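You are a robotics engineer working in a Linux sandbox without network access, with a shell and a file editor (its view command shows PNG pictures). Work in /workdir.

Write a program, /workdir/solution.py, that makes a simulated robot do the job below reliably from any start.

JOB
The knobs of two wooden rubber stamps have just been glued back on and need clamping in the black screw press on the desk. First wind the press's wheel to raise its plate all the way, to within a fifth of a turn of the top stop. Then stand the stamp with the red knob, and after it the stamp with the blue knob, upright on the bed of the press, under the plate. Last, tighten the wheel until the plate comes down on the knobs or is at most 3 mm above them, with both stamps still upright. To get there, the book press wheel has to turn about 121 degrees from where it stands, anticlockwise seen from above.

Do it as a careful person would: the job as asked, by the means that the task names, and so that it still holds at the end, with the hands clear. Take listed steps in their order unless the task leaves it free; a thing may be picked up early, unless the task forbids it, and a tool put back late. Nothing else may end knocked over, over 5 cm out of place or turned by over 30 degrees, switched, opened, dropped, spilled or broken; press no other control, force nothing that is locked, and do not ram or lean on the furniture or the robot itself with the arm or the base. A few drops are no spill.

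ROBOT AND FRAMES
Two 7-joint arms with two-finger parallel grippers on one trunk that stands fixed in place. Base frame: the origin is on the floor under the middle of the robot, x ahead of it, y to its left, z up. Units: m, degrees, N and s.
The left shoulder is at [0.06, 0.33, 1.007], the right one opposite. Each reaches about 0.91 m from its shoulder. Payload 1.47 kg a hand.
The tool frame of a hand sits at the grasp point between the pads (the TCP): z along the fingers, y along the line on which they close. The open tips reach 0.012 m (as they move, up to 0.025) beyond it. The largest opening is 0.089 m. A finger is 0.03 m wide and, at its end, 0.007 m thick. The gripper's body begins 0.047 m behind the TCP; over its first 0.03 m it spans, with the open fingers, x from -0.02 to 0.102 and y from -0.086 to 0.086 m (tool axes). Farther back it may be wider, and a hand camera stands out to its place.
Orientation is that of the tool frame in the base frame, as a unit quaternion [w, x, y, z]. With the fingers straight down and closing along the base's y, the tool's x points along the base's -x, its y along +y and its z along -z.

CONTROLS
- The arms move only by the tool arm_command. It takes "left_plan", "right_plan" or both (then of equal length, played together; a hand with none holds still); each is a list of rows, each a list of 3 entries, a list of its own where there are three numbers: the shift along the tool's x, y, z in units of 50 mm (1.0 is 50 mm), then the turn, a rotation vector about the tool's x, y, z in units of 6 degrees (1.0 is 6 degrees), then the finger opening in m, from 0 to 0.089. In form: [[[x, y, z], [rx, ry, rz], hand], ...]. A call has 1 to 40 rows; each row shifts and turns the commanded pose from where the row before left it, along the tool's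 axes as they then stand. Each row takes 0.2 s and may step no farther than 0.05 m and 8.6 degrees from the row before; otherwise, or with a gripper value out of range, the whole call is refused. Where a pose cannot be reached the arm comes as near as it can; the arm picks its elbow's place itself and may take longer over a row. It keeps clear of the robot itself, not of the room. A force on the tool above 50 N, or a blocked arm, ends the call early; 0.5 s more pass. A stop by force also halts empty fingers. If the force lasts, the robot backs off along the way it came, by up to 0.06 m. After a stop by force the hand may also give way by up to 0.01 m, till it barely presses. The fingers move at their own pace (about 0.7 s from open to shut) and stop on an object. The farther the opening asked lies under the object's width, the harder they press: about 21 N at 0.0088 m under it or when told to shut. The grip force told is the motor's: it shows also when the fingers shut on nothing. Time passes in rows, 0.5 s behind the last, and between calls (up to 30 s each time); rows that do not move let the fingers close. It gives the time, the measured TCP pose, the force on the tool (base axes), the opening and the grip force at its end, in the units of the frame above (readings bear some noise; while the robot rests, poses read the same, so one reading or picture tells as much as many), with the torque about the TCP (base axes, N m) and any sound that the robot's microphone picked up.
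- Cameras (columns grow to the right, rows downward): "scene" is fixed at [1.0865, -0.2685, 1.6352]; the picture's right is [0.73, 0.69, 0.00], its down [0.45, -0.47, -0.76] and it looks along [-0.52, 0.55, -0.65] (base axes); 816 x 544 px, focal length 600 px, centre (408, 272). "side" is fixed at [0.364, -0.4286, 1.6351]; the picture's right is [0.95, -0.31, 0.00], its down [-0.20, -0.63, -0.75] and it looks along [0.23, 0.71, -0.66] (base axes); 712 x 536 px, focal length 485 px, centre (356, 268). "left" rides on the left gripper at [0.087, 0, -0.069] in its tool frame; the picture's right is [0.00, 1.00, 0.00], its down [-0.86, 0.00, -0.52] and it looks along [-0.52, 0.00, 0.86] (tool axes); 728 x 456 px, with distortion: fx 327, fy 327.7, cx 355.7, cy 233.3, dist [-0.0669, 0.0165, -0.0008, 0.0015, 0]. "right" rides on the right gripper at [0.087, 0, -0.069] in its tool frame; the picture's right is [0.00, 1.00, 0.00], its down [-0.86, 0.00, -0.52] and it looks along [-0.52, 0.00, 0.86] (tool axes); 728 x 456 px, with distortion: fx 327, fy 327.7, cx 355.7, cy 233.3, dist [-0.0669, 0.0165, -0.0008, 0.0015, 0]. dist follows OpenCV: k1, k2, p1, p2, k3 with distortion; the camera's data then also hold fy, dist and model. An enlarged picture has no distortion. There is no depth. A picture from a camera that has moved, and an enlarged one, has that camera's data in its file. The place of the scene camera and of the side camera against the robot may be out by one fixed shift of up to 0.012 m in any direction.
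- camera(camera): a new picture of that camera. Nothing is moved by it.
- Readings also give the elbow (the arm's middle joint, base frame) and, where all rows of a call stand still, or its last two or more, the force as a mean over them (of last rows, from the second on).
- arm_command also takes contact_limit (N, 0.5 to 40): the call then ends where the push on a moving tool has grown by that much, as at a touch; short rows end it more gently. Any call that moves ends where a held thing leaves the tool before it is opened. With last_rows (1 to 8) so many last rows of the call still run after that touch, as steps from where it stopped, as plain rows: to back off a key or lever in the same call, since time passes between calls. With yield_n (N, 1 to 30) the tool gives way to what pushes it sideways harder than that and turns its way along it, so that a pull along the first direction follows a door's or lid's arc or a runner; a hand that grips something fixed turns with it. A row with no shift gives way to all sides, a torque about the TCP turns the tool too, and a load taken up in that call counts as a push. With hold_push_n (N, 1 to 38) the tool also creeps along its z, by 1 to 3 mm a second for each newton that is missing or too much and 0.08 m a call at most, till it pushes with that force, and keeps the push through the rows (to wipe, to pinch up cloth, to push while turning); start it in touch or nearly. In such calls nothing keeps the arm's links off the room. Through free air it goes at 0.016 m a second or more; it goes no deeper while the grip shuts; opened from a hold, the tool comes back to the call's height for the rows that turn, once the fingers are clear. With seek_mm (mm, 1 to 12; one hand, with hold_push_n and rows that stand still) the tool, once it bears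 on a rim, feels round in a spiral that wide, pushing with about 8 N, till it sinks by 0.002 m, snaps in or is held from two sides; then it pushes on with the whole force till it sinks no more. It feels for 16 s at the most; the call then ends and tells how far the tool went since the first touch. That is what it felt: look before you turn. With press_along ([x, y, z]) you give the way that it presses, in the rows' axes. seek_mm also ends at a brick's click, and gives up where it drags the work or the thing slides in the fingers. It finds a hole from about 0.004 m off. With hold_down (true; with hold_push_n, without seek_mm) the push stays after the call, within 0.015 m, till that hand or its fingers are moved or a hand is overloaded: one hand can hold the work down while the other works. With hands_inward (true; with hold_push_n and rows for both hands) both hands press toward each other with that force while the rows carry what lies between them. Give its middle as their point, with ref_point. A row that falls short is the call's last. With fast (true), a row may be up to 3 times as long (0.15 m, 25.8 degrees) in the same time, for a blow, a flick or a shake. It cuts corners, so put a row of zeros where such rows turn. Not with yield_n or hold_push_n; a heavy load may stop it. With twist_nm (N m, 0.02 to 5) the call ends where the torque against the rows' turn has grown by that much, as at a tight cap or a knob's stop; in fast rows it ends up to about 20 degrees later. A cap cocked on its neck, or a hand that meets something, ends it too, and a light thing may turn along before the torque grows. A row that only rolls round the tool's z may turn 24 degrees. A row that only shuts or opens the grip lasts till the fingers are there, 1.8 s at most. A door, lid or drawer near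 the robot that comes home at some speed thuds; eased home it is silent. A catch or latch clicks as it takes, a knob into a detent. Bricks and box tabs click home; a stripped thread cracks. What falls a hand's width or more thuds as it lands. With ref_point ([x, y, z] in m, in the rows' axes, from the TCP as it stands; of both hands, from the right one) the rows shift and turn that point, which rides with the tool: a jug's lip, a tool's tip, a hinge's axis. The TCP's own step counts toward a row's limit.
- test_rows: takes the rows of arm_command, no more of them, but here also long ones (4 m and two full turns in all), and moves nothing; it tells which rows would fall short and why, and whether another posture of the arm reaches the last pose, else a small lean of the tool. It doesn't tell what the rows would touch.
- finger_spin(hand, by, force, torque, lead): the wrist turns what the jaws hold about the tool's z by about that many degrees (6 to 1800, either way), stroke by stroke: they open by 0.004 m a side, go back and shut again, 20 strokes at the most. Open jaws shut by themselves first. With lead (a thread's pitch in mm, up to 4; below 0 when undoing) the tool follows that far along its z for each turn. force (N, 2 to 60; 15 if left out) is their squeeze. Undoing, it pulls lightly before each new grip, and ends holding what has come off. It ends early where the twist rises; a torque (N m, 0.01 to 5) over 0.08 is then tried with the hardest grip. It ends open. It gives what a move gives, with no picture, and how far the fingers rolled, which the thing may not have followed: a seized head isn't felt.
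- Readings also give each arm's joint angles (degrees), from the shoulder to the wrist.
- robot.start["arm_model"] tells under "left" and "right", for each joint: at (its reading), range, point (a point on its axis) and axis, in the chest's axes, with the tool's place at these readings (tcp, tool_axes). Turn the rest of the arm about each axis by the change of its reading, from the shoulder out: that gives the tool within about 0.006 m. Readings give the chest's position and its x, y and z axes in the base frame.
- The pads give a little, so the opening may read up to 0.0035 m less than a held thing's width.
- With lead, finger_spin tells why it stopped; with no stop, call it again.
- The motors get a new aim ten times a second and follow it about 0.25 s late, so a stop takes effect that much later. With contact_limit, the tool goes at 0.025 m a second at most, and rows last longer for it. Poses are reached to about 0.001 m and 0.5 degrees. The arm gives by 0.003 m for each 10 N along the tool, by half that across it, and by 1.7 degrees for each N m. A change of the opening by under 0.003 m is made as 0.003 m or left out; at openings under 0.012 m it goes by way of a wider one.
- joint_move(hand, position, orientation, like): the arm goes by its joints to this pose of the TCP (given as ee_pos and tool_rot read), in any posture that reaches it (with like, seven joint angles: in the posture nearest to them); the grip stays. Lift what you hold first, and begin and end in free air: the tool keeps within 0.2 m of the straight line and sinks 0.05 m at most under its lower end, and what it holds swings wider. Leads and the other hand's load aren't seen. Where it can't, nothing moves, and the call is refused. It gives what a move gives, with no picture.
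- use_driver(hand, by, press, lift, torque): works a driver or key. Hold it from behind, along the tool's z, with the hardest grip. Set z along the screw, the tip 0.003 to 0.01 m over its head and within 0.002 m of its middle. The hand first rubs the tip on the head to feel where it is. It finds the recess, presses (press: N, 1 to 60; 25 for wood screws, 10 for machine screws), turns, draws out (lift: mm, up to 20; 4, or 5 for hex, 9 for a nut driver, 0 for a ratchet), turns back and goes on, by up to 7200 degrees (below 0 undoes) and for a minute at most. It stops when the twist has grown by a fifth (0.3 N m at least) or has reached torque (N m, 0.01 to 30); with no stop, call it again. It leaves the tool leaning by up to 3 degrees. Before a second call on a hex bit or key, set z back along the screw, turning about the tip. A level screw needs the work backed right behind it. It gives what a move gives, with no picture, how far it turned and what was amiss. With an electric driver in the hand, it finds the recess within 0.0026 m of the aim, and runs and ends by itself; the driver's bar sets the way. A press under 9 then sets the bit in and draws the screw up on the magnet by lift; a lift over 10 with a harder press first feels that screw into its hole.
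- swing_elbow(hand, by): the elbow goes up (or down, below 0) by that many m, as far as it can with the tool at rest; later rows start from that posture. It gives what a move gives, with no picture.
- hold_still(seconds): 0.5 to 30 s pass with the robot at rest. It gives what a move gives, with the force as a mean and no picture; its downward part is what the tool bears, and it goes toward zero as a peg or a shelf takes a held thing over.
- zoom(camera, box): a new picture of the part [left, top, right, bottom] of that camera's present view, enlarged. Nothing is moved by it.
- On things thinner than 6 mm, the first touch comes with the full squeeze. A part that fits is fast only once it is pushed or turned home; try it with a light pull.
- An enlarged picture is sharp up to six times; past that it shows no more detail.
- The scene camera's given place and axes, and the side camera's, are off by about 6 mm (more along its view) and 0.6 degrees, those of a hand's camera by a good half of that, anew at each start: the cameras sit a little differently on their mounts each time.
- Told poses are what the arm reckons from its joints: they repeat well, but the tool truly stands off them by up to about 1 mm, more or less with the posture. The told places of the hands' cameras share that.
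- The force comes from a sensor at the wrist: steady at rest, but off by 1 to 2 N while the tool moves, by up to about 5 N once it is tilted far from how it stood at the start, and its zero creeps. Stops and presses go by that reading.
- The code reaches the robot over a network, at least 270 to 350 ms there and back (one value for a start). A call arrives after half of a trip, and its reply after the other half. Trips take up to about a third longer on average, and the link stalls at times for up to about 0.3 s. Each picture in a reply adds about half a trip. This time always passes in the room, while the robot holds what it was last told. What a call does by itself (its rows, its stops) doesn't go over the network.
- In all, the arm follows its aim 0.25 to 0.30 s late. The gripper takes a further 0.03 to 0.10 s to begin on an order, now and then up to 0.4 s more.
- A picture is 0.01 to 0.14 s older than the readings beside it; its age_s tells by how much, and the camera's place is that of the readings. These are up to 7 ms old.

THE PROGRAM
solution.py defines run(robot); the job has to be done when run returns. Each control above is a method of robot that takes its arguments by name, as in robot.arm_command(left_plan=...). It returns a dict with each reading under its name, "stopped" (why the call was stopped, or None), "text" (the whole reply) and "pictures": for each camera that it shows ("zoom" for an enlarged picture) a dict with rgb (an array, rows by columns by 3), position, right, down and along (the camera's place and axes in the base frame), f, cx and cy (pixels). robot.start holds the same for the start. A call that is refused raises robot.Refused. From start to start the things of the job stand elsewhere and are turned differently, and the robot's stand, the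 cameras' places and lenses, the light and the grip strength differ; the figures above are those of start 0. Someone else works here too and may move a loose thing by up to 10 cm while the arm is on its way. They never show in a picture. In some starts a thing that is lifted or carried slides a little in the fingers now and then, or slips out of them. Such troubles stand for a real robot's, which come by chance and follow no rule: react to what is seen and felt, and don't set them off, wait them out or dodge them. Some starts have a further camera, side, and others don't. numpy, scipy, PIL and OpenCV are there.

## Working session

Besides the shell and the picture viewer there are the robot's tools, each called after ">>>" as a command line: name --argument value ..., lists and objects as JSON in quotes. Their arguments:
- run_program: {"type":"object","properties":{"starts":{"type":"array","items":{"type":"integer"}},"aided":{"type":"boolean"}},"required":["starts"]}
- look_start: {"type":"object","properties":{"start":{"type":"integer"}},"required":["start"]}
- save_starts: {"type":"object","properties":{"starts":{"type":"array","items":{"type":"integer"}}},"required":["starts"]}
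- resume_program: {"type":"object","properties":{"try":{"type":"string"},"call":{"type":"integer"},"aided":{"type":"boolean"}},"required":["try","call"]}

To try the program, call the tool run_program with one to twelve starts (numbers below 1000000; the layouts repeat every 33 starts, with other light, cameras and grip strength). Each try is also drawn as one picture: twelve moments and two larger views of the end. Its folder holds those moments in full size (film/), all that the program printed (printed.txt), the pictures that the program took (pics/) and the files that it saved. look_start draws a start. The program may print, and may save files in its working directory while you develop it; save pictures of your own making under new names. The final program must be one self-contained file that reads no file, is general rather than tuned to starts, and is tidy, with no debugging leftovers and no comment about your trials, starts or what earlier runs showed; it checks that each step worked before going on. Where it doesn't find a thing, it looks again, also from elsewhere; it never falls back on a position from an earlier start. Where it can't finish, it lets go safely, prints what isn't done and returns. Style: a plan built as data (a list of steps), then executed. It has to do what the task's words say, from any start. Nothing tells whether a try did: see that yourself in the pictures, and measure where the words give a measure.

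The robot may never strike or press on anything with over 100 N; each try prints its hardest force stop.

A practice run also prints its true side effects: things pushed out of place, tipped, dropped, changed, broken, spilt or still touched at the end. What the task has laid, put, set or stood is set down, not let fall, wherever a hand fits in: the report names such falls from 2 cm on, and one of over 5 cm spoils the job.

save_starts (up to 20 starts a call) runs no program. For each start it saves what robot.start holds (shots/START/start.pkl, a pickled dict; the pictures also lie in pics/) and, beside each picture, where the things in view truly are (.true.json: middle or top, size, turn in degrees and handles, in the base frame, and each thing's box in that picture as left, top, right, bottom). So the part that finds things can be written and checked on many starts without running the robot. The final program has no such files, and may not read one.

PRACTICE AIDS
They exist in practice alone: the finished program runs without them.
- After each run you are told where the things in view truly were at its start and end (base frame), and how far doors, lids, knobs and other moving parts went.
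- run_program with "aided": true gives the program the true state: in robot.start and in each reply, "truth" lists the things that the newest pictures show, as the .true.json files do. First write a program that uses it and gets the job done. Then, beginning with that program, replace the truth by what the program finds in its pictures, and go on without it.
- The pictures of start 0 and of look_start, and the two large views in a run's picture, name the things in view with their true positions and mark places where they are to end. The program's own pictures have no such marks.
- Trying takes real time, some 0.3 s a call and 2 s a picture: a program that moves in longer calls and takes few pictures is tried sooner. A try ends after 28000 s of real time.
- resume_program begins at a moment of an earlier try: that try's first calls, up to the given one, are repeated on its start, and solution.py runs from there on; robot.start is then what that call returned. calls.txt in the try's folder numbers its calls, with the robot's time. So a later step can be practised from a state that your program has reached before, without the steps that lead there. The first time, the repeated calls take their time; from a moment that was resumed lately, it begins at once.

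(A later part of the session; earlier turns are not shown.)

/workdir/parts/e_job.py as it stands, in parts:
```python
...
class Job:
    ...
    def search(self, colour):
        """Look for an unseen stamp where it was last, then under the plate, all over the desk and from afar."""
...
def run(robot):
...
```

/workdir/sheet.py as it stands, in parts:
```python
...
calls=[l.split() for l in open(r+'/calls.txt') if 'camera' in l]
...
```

View /workdir/runs/032_start214/film.png

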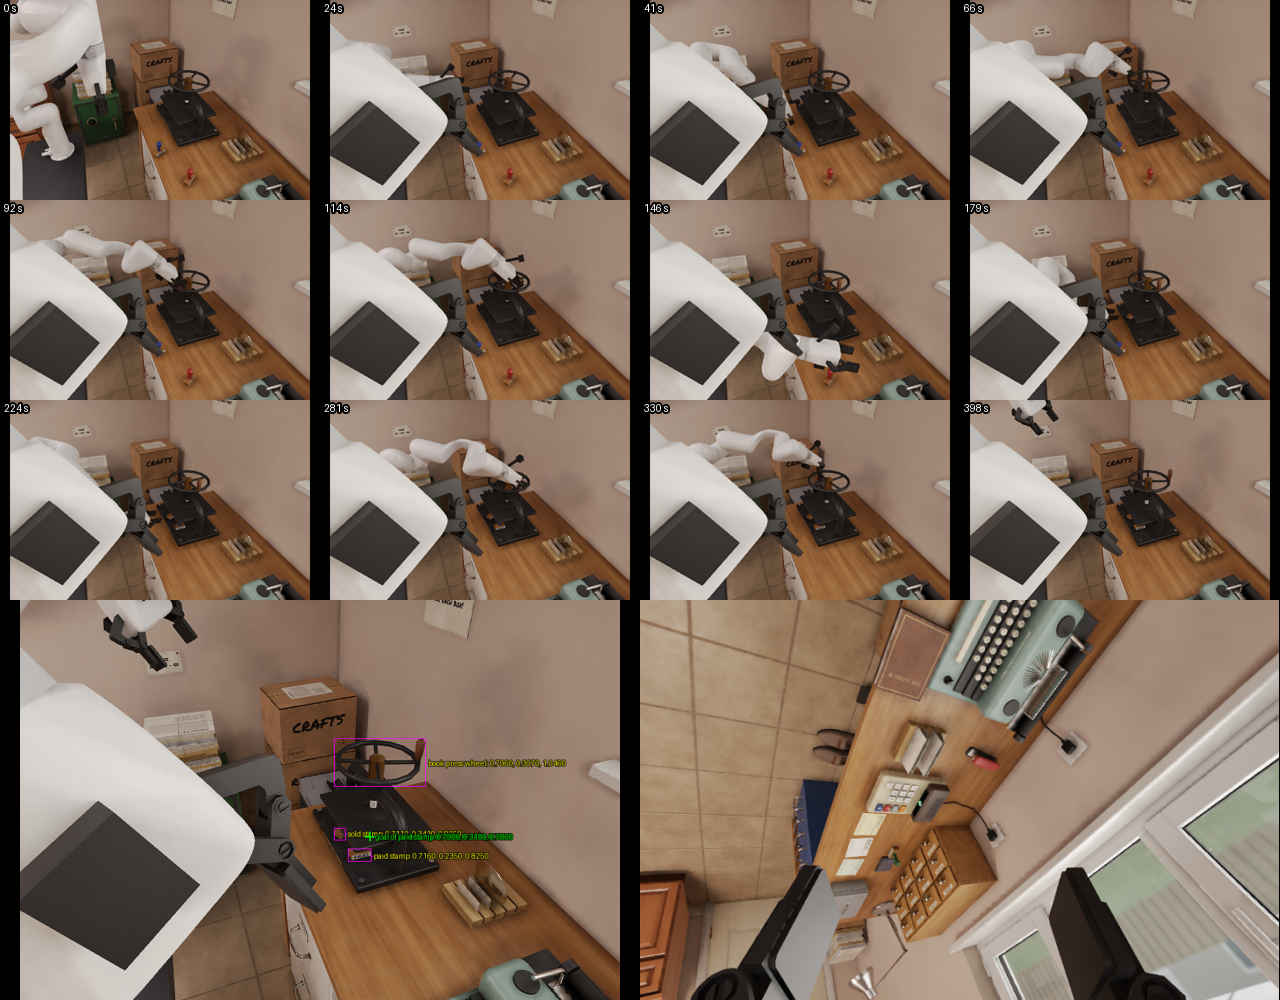

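```bash
cd /workdir && cat sheet.py lastpics.py; ls runs/032_start214; cut -c1-220 runs/032_start214/calls.txt | sed -n '1,5p;95,175p'
```

```text
import sys,glob,cv2,numpy as np
r=sys.argv[1]; lo,hi=int(sys.argv[2]),int(sys.argv[3])
calls=[l.split() for l in open(r+'/calls.txt') if 'camera' in l]
ps=[x for x in sorted(glob.glob(r+'/pics/*.png')) if not x.split('/')[-1].startswith('000')]
ims=[]
for c,p in zip(calls,ps):
    if lo<=int(c[0])<=hi:
        im=cv2.resize(cv2.imread(p),(364,228),interpolation=cv2.INTER_AREA)
        cv2.putText(im,'#%s %ss'%(c[0],c[1]),(5,18),0,0.55,(255,255,255),2); ims.append(im)
print(len(calls),len(ps),len(ims))
while len(ims)%5: ims.append(ims[0]*0)
cv2.imwrite(sys.argv[4],np.vstack([np.hstack(ims[i:i+5]) for i in range(0,len(ims),5)]))
import sys,glob,cv2,numpy as np
runs=sorted(glob.glob(sys.argv[1]))
ims=[]
for r in runs:
    p=sorted(x for x in glob.glob(r+'/pics/*.png') if 'left' in x[-10:] or 'right' in x[-10:])[-1]
    im=cv2.imread(p)[20:360,130:600]; im=np.ascontiguousarray(im)
    cv2.putText(im,r.split('_')[-1],(5,20),0,0.7,(255,255,255),2); ims.append(im)
while len(ims)%3: ims.append(ims[0]*0)
cv2.imwrite('view/a.png',np.vstack([np.hstack(ims[i:i+3]) for i in range(0,len(ims),3)]))
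calls.txt
film
film.png
pics
printed.txt
solution.py
1 4.3 s joint_move
2 6.5 s joint_move
3 7.9 s joint_move
4 9.3 s joint_move
5 10.8 s joint_move
95 168.4 s camera
96 173.5 s arm_command
97 175.2 s arm_command
98 176.7 s arm_command
99 178.8 s arm_command
100 179.1 s camera
101 181.4 s arm_command
102 183.5 s joint_move
103 184.9 s joint_move
104 186.5 s joint_move
105 188.1 s joint_move
106 189.4 s joint_move
107 190.9 s joint_move
108 192.4 s joint_move
109 193.8 s joint_move
110 195.4 s joint_move
111 196.8 s arm_command
112 197.2 s camera
113 200.6 s arm_command
114 200.9 s camera
115 203.9 s arm_command
116 205.9 s arm_command
117 206.2 s camera
118 207.7 s arm_command
119 208.0 s camera
120 210.8 s arm_command
121 211.1 s camera
122 216.4 s arm_command
123 218.2 s arm_command
124 219.7 s arm_command
125 221.8 s arm_command
126 222.1 s camera
127 224.4 s arm_command
128 225.9 s joint_move
129 227.3 s joint_move
130 228.8 s joint_move
131 230.2 s joint_move
132 231.6 s joint_move
133 233.0 s joint_move
134 234.5 s joint_move
135 235.9 s joint_move
136 237.4 s joint_move
137 238.8 s joint_move
138 240.2 s joint_move
139 241.7 s joint_move
140 243.1 s joint_move
141 244.5 s joint_move
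142 245.9 s joint_move
143 247.3 s joint_move
144 248.8 s arm_command
145 249.1 s camera
146 251.7 s joint_move
147 253.3 s joint_move
148 254.8 s joint_move
149 256.4 s joint_move
150 258.1 s joint_move
151 259.5 s joint_move
152 261.7 s joint_move
153 263.2 s joint_move
154 264.7 s joint_move
155 266.4 s joint_move
156 267.8 s joint_move
157 269.3 s joint_move
158 270.7 s joint_move
159 272.0 s joint_move
160 273.3 s joint_move
161 273.6 s camera
162 275.5 s arm_command
163 279.4 s arm_command
164 280.5 s arm_command
165 282.0 s arm_command
166 285.9 s arm_command
167 287.8 s arm_command
168 288.1 s camera
169 290.5 s arm_command
170 291.9 s arm_command
171 295.7 s arm_command
172 297.7 s arm_command
173 298.0 s camera
174 300.4 s arm_command
175 301.9 s arm_command
```

>>> run_program --starts '[300,301,302,303,304,305,306,307,308,309,310,311]'

```text
start 300: the program ran to its end; ended at 400 s after 234 calls; force stops 0; side effects: none; picture: runs/033_start300/film.png
truly, at the start (base frame, m): book press wheel middle [0.786, 0.315, 1.046], turned to 140.5 degrees (shut 0.0, open 1425.0); sold stamp middle [0.638, -0.076, 0.8], turned -178.0 degrees; paid stamp middle [0.53, 0.087, 0.8], turned -107.0 degrees
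truly, at the end (base frame, m): book press wheel middle [0.796, 0.307, 1.046], turned to 293.4 degrees (shut 0.0, open 1425.0); sold stamp middle [0.708, 0.357, 0.825], turned 173.0 degrees; book press bed top [0.79, 0.31, 0.786], turned -90.0 degrees; paid stamp middle [0.712, 0.259, 0.825], turned -144.0 degrees
truly, parts that move: book press wheel turns from 0 (shut) to 1425 (open) degrees: 140.5 at the start, 0 to 293.7 on the way, 293.4 at the end; book press platen slides from 0 (shut) to 99 (open) mm: 9.8 at the start, 0 to 20.4 on the way, 20.4 at the end; top low filing cabinet drawer slides from 0 (shut) to 465 (open) mm: 0 at the start, 0 to 0 on the way, 0 at the end; typewriter q key slides from 0 (shut) to 5 (open) mm: -0 at the start, -0 to -0 on the way, -0 at the end; typewriter a key slides from 0 (shut) to 5 (open) mm: -0 at the start, -0 to -0 on the way, -0 at the end; typewriter w key slides from 0 (shut) to 5 (open) mm: -0 at the start, -0 to -0 on the way, -0 at the end; typewriter z key slides from 0 (shut) to 5 (open) mm: -0 at the start, -0 to -0 on the way, -0 at the end; typewriter s key slides from 0 (shut) to 5 (open) mm: -0 at the start, -0 to -0 on the way, -0 at the end
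Done: both stamps stand under the plate, which is down on their knobs.

start 301: the program ran to its end; ended at 343 s after 195 calls; force stops 0; side effects: none; picture: runs/033_start301/film.png
truly, at the start (base frame, m): book press wheel middle [0.786, 0.315, 1.046], turned to 140.5 degrees (shut 0.0, open 1425.0); sold stamp middle [0.639, -0.031, 0.8], turned -84.0 degrees; paid stamp middle [0.575, 0.039, 0.8], turned 122.0 degrees
truly, at the end (base frame, m): book press wheel middle [0.796, 0.307, 1.046], turned to 293.4 degrees (shut 0.0, open 1425.0); sold stamp middle [0.713, 0.373, 0.825], turned -102.0 degrees; book press bed top [0.79, 0.31, 0.786], turned -90.0 degrees; paid stamp middle [0.713, 0.243, 0.825], turned 120.0 degrees
truly, parts that move: book press wheel turns from 0 (shut) to 1425 (open) degrees: 140.5 at the start, -0 to 293.8 on the way, 293.4 at the end; book press platen slides from 0 (shut) to 99 (open) mm: 9.8 at the start, 0 to 20.4 on the way, 20.4 at the end; top low filing cabinet drawer slides from 0 (shut) to 465 (open) mm: 0 at the start, 0 to 0 on the way, 0 at the end; typewriter q key slides from 0 (shut) to 5 (open) mm: -0 at the start, -0 to -0 on the way, -0 at the end; typewriter a key slides from 0 (shut) to 5 (open) mm: -0 at the start, -0 to -0 on the way, -0 at the end; typewriter z key slides from 0 (shut) to 5 (open) mm: -0 at the start, -0 to -0 on the way, -0 at the end; typewriter w key slides from 0 (shut) to 5 (open) mm: -0 at the start, -0 to -0 on the way, -0 at the end; typewriter s key slides from 0 (shut) to 5 (open) mm: -0 at the start, -0 to -0 on the way, -0 at the end
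Done: both stamps stand under the plate, which is down on their knobs.

start 302: the program ran to its end; ended at 378 s after 228 calls; force stops 0; side effects: none; picture: runs/033_start302/film.png
truly, at the start (base frame, m): book press wheel middle [0.786, 0.265, 1.046], turned to 140.5 degrees (shut 0.0, open 1425.0); sold stamp middle [0.592, -0.092, 0.8], turned 154.0 degrees; paid stamp middle [0.632, 0.177, 0.8], turned -120.0 degrees
truly, at the end (base frame, m): book press wheel middle [0.796, 0.257, 1.046], turned to 293.4 degrees (shut 0.0, open 1425.0); sold stamp middle [0.709, 0.324, 0.825], turned -121.0 degrees; book press bed top [0.79, 0.26, 0.786], turned -90.0 degrees; paid stamp middle [0.713, 0.195, 0.825], turned -131.0 degrees
truly, parts that move: book press wheel turns from 0 (shut) to 1425 (open) degrees: 140.5 at the start, -0 to 293.6 on the way, 293.4 at the end; book press platen slides from 0 (shut) to 99 (open) mm: 9.8 at the start, 0 to 20.4 on the way, 20.4 at the end; top low filing cabinet drawer slides from 0 (shut) to 465 (open) mm: 0 at the start, 0 to 0 on the way, 0 at the end; typewriter q key slides from 0 (shut) to 5 (open) mm: -0 at the start, -0 to -0 on the way, -0 at the end; typewriter a key slides from 0 (shut) to 5 (open) mm: -0 at the start, -0 to -0 on the way, -0 at the end; typewriter z key slides from 0 (shut) to 5 (open) mm: -0 at the start, -0 to -0 on the way, -0 at the end; typewriter w key slides from 0 (shut) to 5 (open) mm: -0 at the start, -0 to -0 on the way, -0 at the end; typewriter s key slides from 0 (shut) to 5 (open) mm: -0 at the start, -0 to -0 on the way, -0 at the end
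Done: both stamps stand under the plate, which is down on their knobs.

start 303: the program ran to its end; ended at 445 s after 245 calls; force stops 0; side effects: none; picture: runs/033_start303/film.png
truly, at the start (base frame, m): book press wheel middle [0.786, 0.365, 1.046], turned to 140.5 degrees (shut 0.0, open 1425.0); sold stamp middle [0.638, -0.089, 0.8], turned -168.0 degrees; paid stamp middle [0.594, -0.019, 0.8], turned -132.0 degrees
truly, at the end (base frame, m): book press wheel middle [0.796, 0.357, 1.046], turned to 293.3 degrees (shut 0.0, open 1425.0); sold stamp middle [0.72, 0.398, 0.825], turned 9.0 degrees; book press bed top [0.79, 0.36, 0.786], turned -90.0 degrees; paid stamp middle [0.72, 0.295, 0.825], turned -108.0 degrees
truly, parts that move: book press wheel turns from 0 (shut) to 1425 (open) degrees: 140.5 at the start, -0 to 293.3 on the way, 293.3 at the end; book press platen slides from 0 (shut) to 99 (open) mm: 9.8 at the start, 0 to 20.4 on the way, 20.4 at the end; top low filing cabinet drawer slides from 0 (shut) to 465 (open) mm: 0 at the start, 0 to 0 on the way, 0 at the end; typewriter q key slides from 0 (shut) to 5 (open) mm: -0 at the start, -0 to -0 on the way, -0 at the end; typewriter a key slides from 0 (shut) to 5 (open) mm: -0 at the start, -0 to -0 on the way, -0 at the end; typewriter w key slides from 0 (shut) to 5 (open) mm: -0 at the start, -0 to -0 on the way, -0 at the end; typewriter z key slides from 0 (shut) to 5 (open) mm: -0 at the start, -0 to -0 on the way, -0 at the end; typewriter s key slides from 0 (shut) to 5 (open) mm: -0 at the start, -0 to -0 on the way, -0 at the end
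Done: both stamps stand under the plate, which is down on their knobs.

start 304: the program ran to its end; ended at 357 s after 206 calls; force stops 0; side effects: none; picture: runs/033_start304/film.png
truly, at the start (base frame, m): book press wheel middle [0.786, 0.365, 1.046], turned to 140.5 degrees (shut 0.0, open 1425.0); sold stamp middle [0.573, 0.06, 0.8], turned -41.0 degrees; paid stamp middle [0.559, 0.213, 0.8], turned 39.0 degrees
truly, at the end (base frame, m): book press wheel middle [0.796, 0.357, 1.046], turned to 293.4 degrees (shut 0.0, open 1425.0); sold stamp middle [0.715, 0.389, 0.825], turned -13.0 degrees; paid stamp middle [0.707, 0.278, 0.825], turned 53.0 degrees
truly, parts that move: book press wheel turns from 0 (shut) to 1425 (open) degrees: 140.5 at the start, 0 to 293.9 on the way, 293.4 at the end; book press platen slides from 0 (shut) to 99 (open) mm: 9.8 at the start, 0 to 20.4 on the way, 20.4 at the end; top low filing cabinet drawer slides from 0 (shut) to 465 (open) mm: 0 at the start, 0 to 0 on the way, 0 at the end; typewriter q key slides from 0 (shut) to 5 (open) mm: -0 at the start, -0 to -0 on the way, -0 at the end; typewriter a key slides from 0 (shut) to 5 (open) mm: -0 at the start, -0 to -0 on the way, -0 at the end; typewriter z key slides from 0 (shut) to 5 (open) mm: -0 at the start, -0 to -0 on the way, -0 at the end; typewriter s key slides from 0 (shut) to 5 (open) mm: -0 at the start, -0 to -0 on the way, -0 at the end; typewriter w key slides from 0 (shut) to 5 (open) mm: -0 at the start, -0 to -0 on the way, -0 at the end
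Done: both stamps stand under the plate, which is down on their knobs.

start 305: the program ran to its end; ended at 363 s after 205 calls; force stops 0; side effects: none; picture: runs/033_start305/film.png
truly, at the start (base frame, m): book press wheel middle [0.786, 0.365, 1.046], turned to 140.5 degrees (shut 0.0, open 1425.0); sold stamp middle [0.542, -0.044, 0.8], turned 32.0 degrees; paid stamp middle [0.619, 0.0, 0.8], turned 122.0 degrees
truly, at the end (base frame, m): book press wheel middle [0.796, 0.357, 1.046], turned to 293.4 degrees (shut 0.0, open 1425.0); sold stamp middle [0.715, 0.421, 0.825], turned 113.0 degrees; book press bed top [0.79, 0.36, 0.786], turned -90.0 degrees; paid stamp middle [0.712, 0.28, 0.825], turned 159.0 degrees
truly, parts that move: book press wheel turns from 0 (shut) to 1425 (open) degrees: 140.5 at the start, 0 to 293.7 on the way, 293.4 at the end; book press platen slides from 0 (shut) to 99 (open) mm: 9.8 at the start, 0 to 20.4 on the way, 20.4 at the end; top low filing cabinet drawer slides from 0 (shut) to 465 (open) mm: 0 at the start, 0 to 0 on the way, 0 at the end; typewriter q key slides from 0 (shut) to 5 (open) mm: -0 at the start, -0 to -0 on the way, -0 at the end; typewriter a key slides from 0 (shut) to 5 (open) mm: -0 at the start, -0 to -0 on the way, -0 at the end; typewriter w key slides from 0 (shut) to 5 (open) mm: -0 at the start, -0 to -0 on the way, -0 at the end; typewriter z key slides from 0 (shut) to 5 (open) mm: -0 at the start, -0 to -0 on the way, -0 at the end; typewriter s key slides from 0 (shut) to 5 (open) mm: -0 at the start, -0 to -0 on the way, -0 at the end
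Done: both stamps stand under the plate, which is down on their knobs.

start 306: the program ran to its end; ended at 400 s after 224 calls; force stops 0; side effects: none; picture: runs/033_start306/film.png
truly, at the start (base frame, m): book press wheel middle [0.786, 0.365, 1.046], turned to 140.5 degrees (shut 0.0, open 1425.0); sold stamp middle [0.64, 0.009, 0.8], turned -99.0 degrees; paid stamp middle [0.555, 0.071, 0.8], turned -60.0 degrees
truly, at the end (base frame, m): book press wheel middle [0.796, 0.357, 1.046], turned to 293.4 degrees (shut 0.0, open 1425.0); sold stamp middle [0.707, 0.293, 0.825], turned -127.0 degrees; book press bed top [0.79, 0.36, 0.786], turned -90.0 degrees; paid stamp middle [0.709, 0.421, 0.825], turned -25.0 degrees
truly, parts that move: book press wheel turns from 0 (shut) to 1425 (open) degrees: 140.5 at the start, -0 to 293.6 on the way, 293.4 at the end; book press platen slides from 0 (shut) to 99 (open) mm: 9.8 at the start, 0 to 20.4 on the way, 20.4 at the end; top low filing cabinet drawer slides from 0 (shut) to 465 (open) mm: 0 at the start, 0 to 0 on the way, 0 at the end; typewriter q key slides from 0 (shut) to 5 (open) mm: -0 at the start, -0 to -0 on the way, -0 at the end; typewriter a key slides from 0 (shut) to 5 (open) mm: -0 at the start, -0 to -0 on the way, -0 at the end; typewriter z key slides from 0 (shut) to 5 (open) mm: -0 at the start, -0 to -0 on the way, -0 at the end; typewriter w key slides from 0 (shut) to 5 (open) mm: -0 at the start, -0 to -0 on the way, -0 at the end; typewriter s key slides from 0 (shut) to 5 (open) mm: -0 at the start, -0 to -0 on the way, -0 at the end
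Done: both stamps stand under the plate, which is down on their knobs.

start 307: the program ran to its end; ended at 357 s after 200 calls; force stops 0; side effects: none; picture: runs/033_start307/film.png
truly, at the start (base frame, m): book press wheel middle [0.786, 0.315, 1.046], turned to 140.5 degrees (shut 0.0, open 1425.0); sold stamp middle [0.631, -0.093, 0.8], turned 79.0 degrees; paid stamp middle [0.602, 0.03, 0.8], turned -33.0 degrees
truly, at the end (base frame, m): book press wheel middle [0.796, 0.307, 1.046], turned to 293.4 degrees (shut 0.0, open 1425.0); sold stamp middle [0.706, 0.401, 0.825], turned 94.0 degrees; book press bed top [0.79, 0.31, 0.786], turned -90.0 degrees; paid stamp middle [0.714, 0.274, 0.825], turned 0.0 degrees
truly, parts that move: book press wheel turns from 0 (shut) to 1425 (open) degrees: 140.5 at the start, 0 to 293.8 on the way, 293.4 at the end; book press platen slides from 0 (shut) to 99 (open) mm: 9.8 at the start, 0 to 20.4 on the way, 20.4 at the end; top low filing cabinet drawer slides from 0 (shut) to 465 (open) mm: 0 at the start, 0 to 0 on the way, 0 at the end; typewriter a key slides from 0 (shut) to 5 (open) mm: -0 at the start, -0 to -0 on the way, -0 at the end; typewriter q key slides from 0 (shut) to 5 (open) mm: -0 at the start, -0 to -0 on the way, -0 at the end; typewriter z key slides from 0 (shut) to 5 (open) mm: -0 at the start, -0 to -0 on the way, -0 at the end; typewriter s key slides from 0 (shut) to 5 (open) mm: -0 at the start, -0 to -0 on the way, -0 at the end; typewriter w key slides from 0 (shut) to 5 (open) mm: -0 at the start, -0 to -0 on the way, -0 at the end
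Done: both stamps stand under the plate, which is down on their knobs.

start 308: the program ran to its end; ended at 444 s after 255 calls; force stops 0; side effects: none; picture: runs/033_start308/film.png
truly, at the start (base frame, m): book press wheel middle [0.786, 0.365, 1.046], turned to 140.5 degrees (shut 0.0, open 1425.0); sold stamp middle [0.59, -0.04, 0.8], turned -81.0 degrees; paid stamp middle [0.638, 0.034, 0.8], turned -152.0 degrees
truly, at the end (base frame, m): book press wheel middle [0.796, 0.357, 1.046], turned to 293.4 degrees (shut 0.0, open 1425.0); sold stamp middle [0.715, 0.431, 0.825], turned -67.0 degrees; book press bed top [0.79, 0.36, 0.786], turned -90.0 degrees; paid stamp middle [0.717, 0.336, 0.825], turned -132.0 degrees
truly, parts that move: book press wheel turns from 0 (shut) to 1425 (open) degrees: 140.5 at the start, -0 to 293.7 on the way, 293.4 at the end; book press platen slides from 0 (shut) to 99 (open) mm: 9.8 at the start, 0 to 20.4 on the way, 20.4 at the end; top low filing cabinet drawer slides from 0 (shut) to 465 (open) mm: 0 at the start, 0 to 0 on the way, 0 at the end; typewriter q key slides from 0 (shut) to 5 (open) mm: -0 at the start, -0 to -0 on the way, -0 at the end; typewriter a key slides from 0 (shut) to 5 (open) mm: -0 at the start, -0 to -0 on the way, -0 at the end; typewriter z key slides from 0 (shut) to 5 (open) mm: -0 at the start, -0 to -0 on the way, -0 at the end; typewriter w key slides from 0 (shut) to 5 (open) mm: -0 at the start, -0 to -0 on the way, -0 at the end; typewriter s key slides from 0 (shut) to 5 (open) mm: -0 at the start, -0 to -0 on the way, -0 at the end
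Done: both stamps stand under the plate, which is down on their knobs.

start 309: the program ran to its end; ended at 380 s after 219 calls; force stops 0; side effects: none; picture: runs/033_start309/film.png
truly, at the start (base frame, m): book press wheel middle [0.786, 0.265, 1.046], turned to 140.5 degrees (shut 0.0, open 1425.0); sold stamp middle [0.539, -0.053, 0.8], turned 109.0 degrees; paid stamp middle [0.615, 0.096, 0.8], turned -27.0 degrees
truly, at the end (base frame, m): book press wheel middle [0.796, 0.257, 1.046], turned to 293.4 degrees (shut 0.0, open 1425.0); sold stamp middle [0.704, 0.214, 0.825], turned 134.0 degrees; book press bed top [0.79, 0.26, 0.786], turned -90.0 degrees; paid stamp middle [0.714, 0.296, 0.825], turned -45.0 degrees
truly, parts that move: book press wheel turns from 0 (shut) to 1425 (open) degrees: 140.5 at the start, 0 to 293.6 on the way, 293.4 at the end; book press platen slides from 0 (shut) to 99 (open) mm: 9.8 at the start, 0 to 20.4 on the way, 20.4 at the end; top low filing cabinet drawer slides from 0 (shut) to 465 (open) mm: 0 at the start, 0 to 0 on the way, 0 at the end; typewriter q key slides from 0 (shut) to 5 (open) mm: -0 at the start, -0 to -0 on the way, -0 at the end; typewriter a key slides from 0 (shut) to 5 (open) mm: -0 at the start, -0 to -0 on the way, -0 at the end; typewriter z key slides from 0 (shut) to 5 (open) mm: -0 at the start, -0 to -0 on the way, -0 at the end; typewriter w key slides from 0 (shut) to 5 (open) mm: -0 at the start, -0 to -0 on the way, -0 at the end; typewriter s key slides from 0 (shut) to 5 (open) mm: -0 at the start, -0 to -0 on the way, -0 at the end
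Done: both stamps stand under the plate, which is down on their knobs.

start 310: the program ran to its end; ended at 408 s after 234 calls; force stops 0; side effects: none; picture: runs/033_start310/film.png
truly, at the start (base frame, m): book press wheel middle [0.786, 0.265, 1.046], turned to 140.5 degrees (shut 0.0, open 1425.0); sold stamp middle [0.604, 0.002, 0.8], turned -175.0 degrees; paid stamp middle [0.623, 0.089, 0.8], turned -74.0 degrees
truly, at the end (base frame, m): book press wheel middle [0.796, 0.257, 1.046], turned to 293.4 degrees (shut 0.0, open 1425.0); sold stamp middle [0.709, 0.196, 0.825], turned 131.0 degrees; book press bed top [0.79, 0.26, 0.786], turned -90.0 degrees; paid stamp middle [0.706, 0.303, 0.825], turned -78.0 degrees
truly, parts that move: book press wheel turns from 0 (shut) to 1425 (open) degrees: 140.5 at the start, 0 to 293.5 on the way, 293.4 at the end; book press platen slides from 0 (shut) to 99 (open) mm: 9.8 at the start, 0 to 20.4 on the way, 20.4 at the end; top low filing cabinet drawer slides from 0 (shut) to 465 (open) mm: 0 at the start, 0 to 0 on the way, 0 at the end; typewriter q key slides from 0 (shut) to 5 (open) mm: -0 at the start, -0 to -0 on the way, -0 at the end; typewriter a key slides from 0 (shut) to 5 (open) mm: -0 at the start, -0 to -0 on the way, -0 at the end; typewriter z key slides from 0 (shut) to 5 (open) mm: -0 at the start, -0 to -0 on the way, -0 at the end; typewriter w key slides from 0 (shut) to 5 (open) mm: -0 at the start, -0 to -0 on the way, -0 at the end; typewriter s key slides from 0 (shut) to 5 (open) mm: -0 at the start, -0 to -0 on the way, -0 at the end
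Done: both stamps stand under the plate, which is down on their knobs.

start 311: the program ran to its end; ended at 386 s after 221 calls; force stops 0; side effects: none; picture: runs/033_start311/film.png
truly, at the start (base frame, m): book press wheel middle [0.786, 0.315, 1.046], turned to 140.5 degrees (shut 0.0, open 1425.0); sold stamp middle [0.599, 0.036, 0.8], turned -125.0 degrees; paid stamp middle [0.534, 0.119, 0.8], turned -35.0 degrees
truly, at the end (base frame, m): book press wheel middle [0.796, 0.307, 1.046], turned to 293.5 degrees (shut 0.0, open 1425.0); sold stamp middle [0.702, 0.352, 0.825], turned -158.0 degrees; book press bed top [0.79, 0.31, 0.786], turned -90.0 degrees; paid stamp middle [0.712, 0.234, 0.825], turned -57.0 degrees
truly, parts that move: book press wheel turns from 0 (shut) to 1425 (open) degrees: 140.5 at the start, 0 to 293.6 on the way, 293.5 at the end; book press platen slides from 0 (shut) to 99 (open) mm: 9.8 at the start, 0 to 20.4 on the way, 20.4 at the end; top low filing cabinet drawer slides from 0 (shut) to 465 (open) mm: 0 at the start, 0 to 0 on the way, 0 at the end; typewriter q key slides from 0 (shut) to 5 (open) mm: -0 at the start, -0 to -0 on the way, -0 at the end; typewriter a key slides from 0 (shut) to 5 (open) mm: -0 at the start, -0 to -0 on the way, -0 at the end; typewriter z key slides from 0 (shut) to 5 (open) mm: -0 at the start, -0 to -0 on the way, -0 at the end; typewriter w key slides from 0 (shut) to 5 (open) mm: -0 at the start, -0 to -0 on the way, -0 at the end; typewriter s key slides from 0 (shut) to 5 (open) mm: -0 at the start, -0 to -0 on the way, -0 at the end
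Done: both stamps stand under the plate, which is down on their knobs.
```

```bash
cd /workdir && python3 lastpics.py 'runs/033_*' && cat > grips.py <<'E'
import sys,glob
for r in sorted(glob.glob(sys.argv[1])):
    L=[l.split() for l in open(r+'/calls.txt')]
    print(r, ''.join({'joint_move':'j','arm_command':'a','camera':'C'}.get(l[3],'?') for l in L))
E
python3 grips.py 'runs/03[23]_*' | sed -E 's/j+/_/g'
```

```text
runs/032_start214 _C_C_Caaa_CaaaaaaCaaaaCaaaaCaaaaCaaaaCaaaaCa_aC_C_CaCaaCaCaCaaaaCa_aCaCaaCaCaCaaaaCa_aC_CaaaaaaCaaaaCaaaaCaaaaCaaaaCaaaaCaaaaCaaaaCaaaaCa_aC_
runs/032_start56 _C_C_Caaa_CaaaaaaCaaaaCaaaaCa_aCaaaaaaCaaaaCaaaaCa_aC_C_CaCaaCaCaCaaaaCa_aC_C_CaCaaCaCaCaaaaCa_aCaCaaCaCaCaaaaCa_aC_CaaaaaaCaaaaCaaaaCaaaaCaaaaCaaaaCaaaaCaaaaCaaaaCa_aC_
runs/033_start300 _C_C_Caaa_CaaaaaaCaaaaCaaaaCaaaaCaaaaCaaaaCa_aC_C_CaCaaCaCaCaaaaCa_aCaCaaCaCaCaaCa_aCaCaaCaCaCaaaaCa_aC_CaaaaaaCaaaaCaaaaCaaaaCaaaaCaaaaCaaaaCa_aCaaaaaaCaaaaCa_aC_
runs/033_start301 _C_C_Caaa_CaaaaaaCaaaaCaaaaCaaaaCaaaaCaaaaCa_aC_C_CaCaaCaCaCaaaaCa_aCaCaaCaCaCaaaaCa_aC_CaaaaaaCaaaaCaaaaCaaaaCaaaaCaaaaCaaaaCaaaaCaaaaCa_aC_
runs/033_start302 _C_C_Caaa_CaaaaaaCa_aCaaaaaaCaaaaCaaaaCaaaaCaaaaCa_aC_C_CaCaaCaCaCaaaaCa_aCaCaaCaCaCaaaaCa_aC_CaaaaaaCaaaaCaaaaCaaaaCaaaaCaaaaCaaaaCaaaaCaaaaCa_aC_
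runs/033_start303 _C_C_Caaa_CaaaaaaCaaaaCaaaaCaaaaCaaaaCaaaaCa_aC_C_CaCaaCaCaaCaaaCa_aCaCaaCaCaCaaaaCa_aCaCaaCaCaCaaaaCa_aC_CaaaaaaCaaaaCaaaaCaaaaCaaaaCaaaaCaaaaCaaaaCaaaaCa_aC_
runs/033_start304 _C_C_Caaa_CaaaaaaCaaaaCaaaaCaaaaCaaaaCa_aC_C_CaCaaCaCaCaaaaCa_aCaCaaCaCaCaaaaCa_aC_CaaaaaaCaaaaCaaaaCaaaaCaaaaCaaaaCaaaaCaaaaCaaaaCa_aC_
runs/033_start305 _C_C_Caaa_CaaaaaaCaaaaCaaaaCaaaaCaaaaCa_aC_C_CaCaaCaCaCaaaaCa_aCaCaaCaCaCaaaaCa_aC_CaaaaaaCaaaaCaaaaCaaaaCaaaaCaaaaCaaaaCaaaaCaaaaCa_aC_
runs/033_start306 _C_C_Caaa_CaaaaaaCaaaaCa_aCaaaaaaCaaaaCaaaaCaaaaCa_aC_C_CaCaaCaCaCaaaaCa_aCaCaaCaCaCaaaaCa_aC_CaaaaaaCaaaaCaaaaCaaaaCaaaaCaaaaCaaaaCaaaaCaaaaCa_aC_
runs/033_start307 _C_C_Caaa_CaaaaaaCaaaaCaaaaCaaaaCaaaaCa_aC_C_CaCaaCaCaCaaaaCa_aCaCaaCaCaCaaaaCa_aC_CaaaaaaCaaaaCaaaaCaaaaCaaaaCaaaaCaaaaCaaaaCaaaaCa_aC_
runs/033_start308 _C_C_Caaa_CaaaaaaCaaaaCa_aCaaaaaaCaaaaCaaaaCaaaaCa_aC_C_CaCaaCaCaCaaaCa_aCaCaaCaCaCaaaaCa_aCaCaaCaCaCaaaaCa_aC_CaaaaaaCaaaaCaaaaCaaaaCaaaaCaaaaCaaaaCaaaaCaaaaCa_aC_
runs/033_start309 _C_C_Caaa_CaaaaaaCa_aCaaaaaaCaaaaCa_aCaaaaaaCaaaaCa_aC_C_CaCaaCaCaCaaaaCa_aCaCaaCaCaCaaaaCa_aC_CaaaaaaCaaaaCaaaaCaaaaCaaaaCaaaaCaaaaCaaaaCaaaaCa_aC_
runs/033_start310 _C_C_Caaa_CaaaaaaCa_aCaaaaaaCa_aCaaaaaaCaaaaCaaaaCa_aC_C_CaCaaCaCaCaaaaCa_aCaCaaCaCaCaaaaCa_aC_CaaaaaaCaaaaCaaaaCaaaaCaaaaCaaaaCaaaaCaaaaCaaaaCa_aC_
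runs/033_start311 _C_C_Caaa_CaaaaaaCaaaaCaaaaCaaaaCaaaaCaaaaCa_aC_C_CaCaaCaCaCaaaaCa_aCaCaaCaCaCaaaaCa_aC_CaaaaaaCaaaaCaaaaCaaaaCaaaaCaaaaCaaaaCaaaaCaaaaCa_aC_
```

View /workdir/view/a.png

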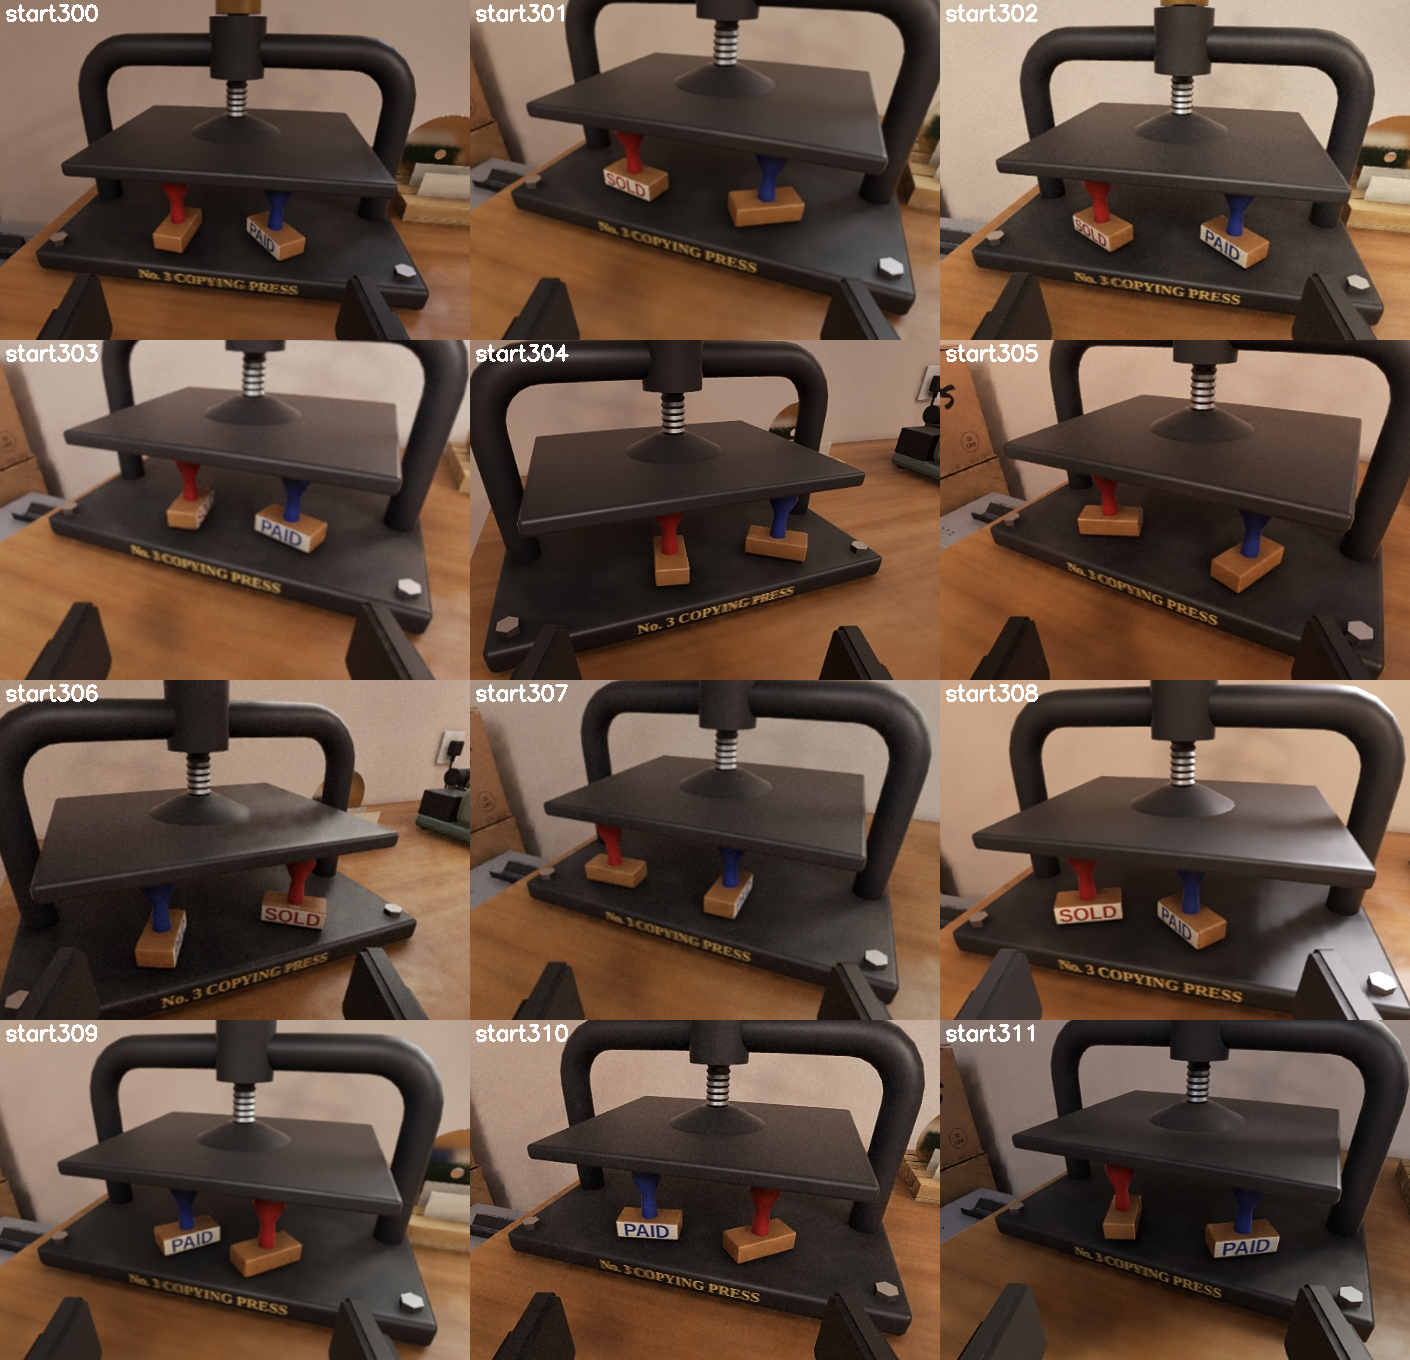

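```bash
cd /workdir && cat > carries.py <<'E'
"""contact sheet of the pictures between the end of raising and the start of tightening"""
import sys,glob,re,subprocess
r=sys.argv[1]
L=[l.split() for l in open(r+'/calls.txt')]
s=''.join({'joint_move':'j','arm_command':'a','camera':'C'}.get(l[3],'?') for l in L)
a=re.search('CaCaaCaC',s).start()+1
b=[m.start() for m in re.finditer('Caaaaaa',s) if m.start()>a][0]
subprocess.run(['python3','sheet.py',r,str(a),str(b),sys.argv[2]])
E
python3 carries.py runs/033_start300 view/b.png; python3 carries.py runs/033_start303 view/c.png; python3 carries.py runs/033_start308 view/d.png
```

```text
43 43 19
42 42 19
43 43 19
```

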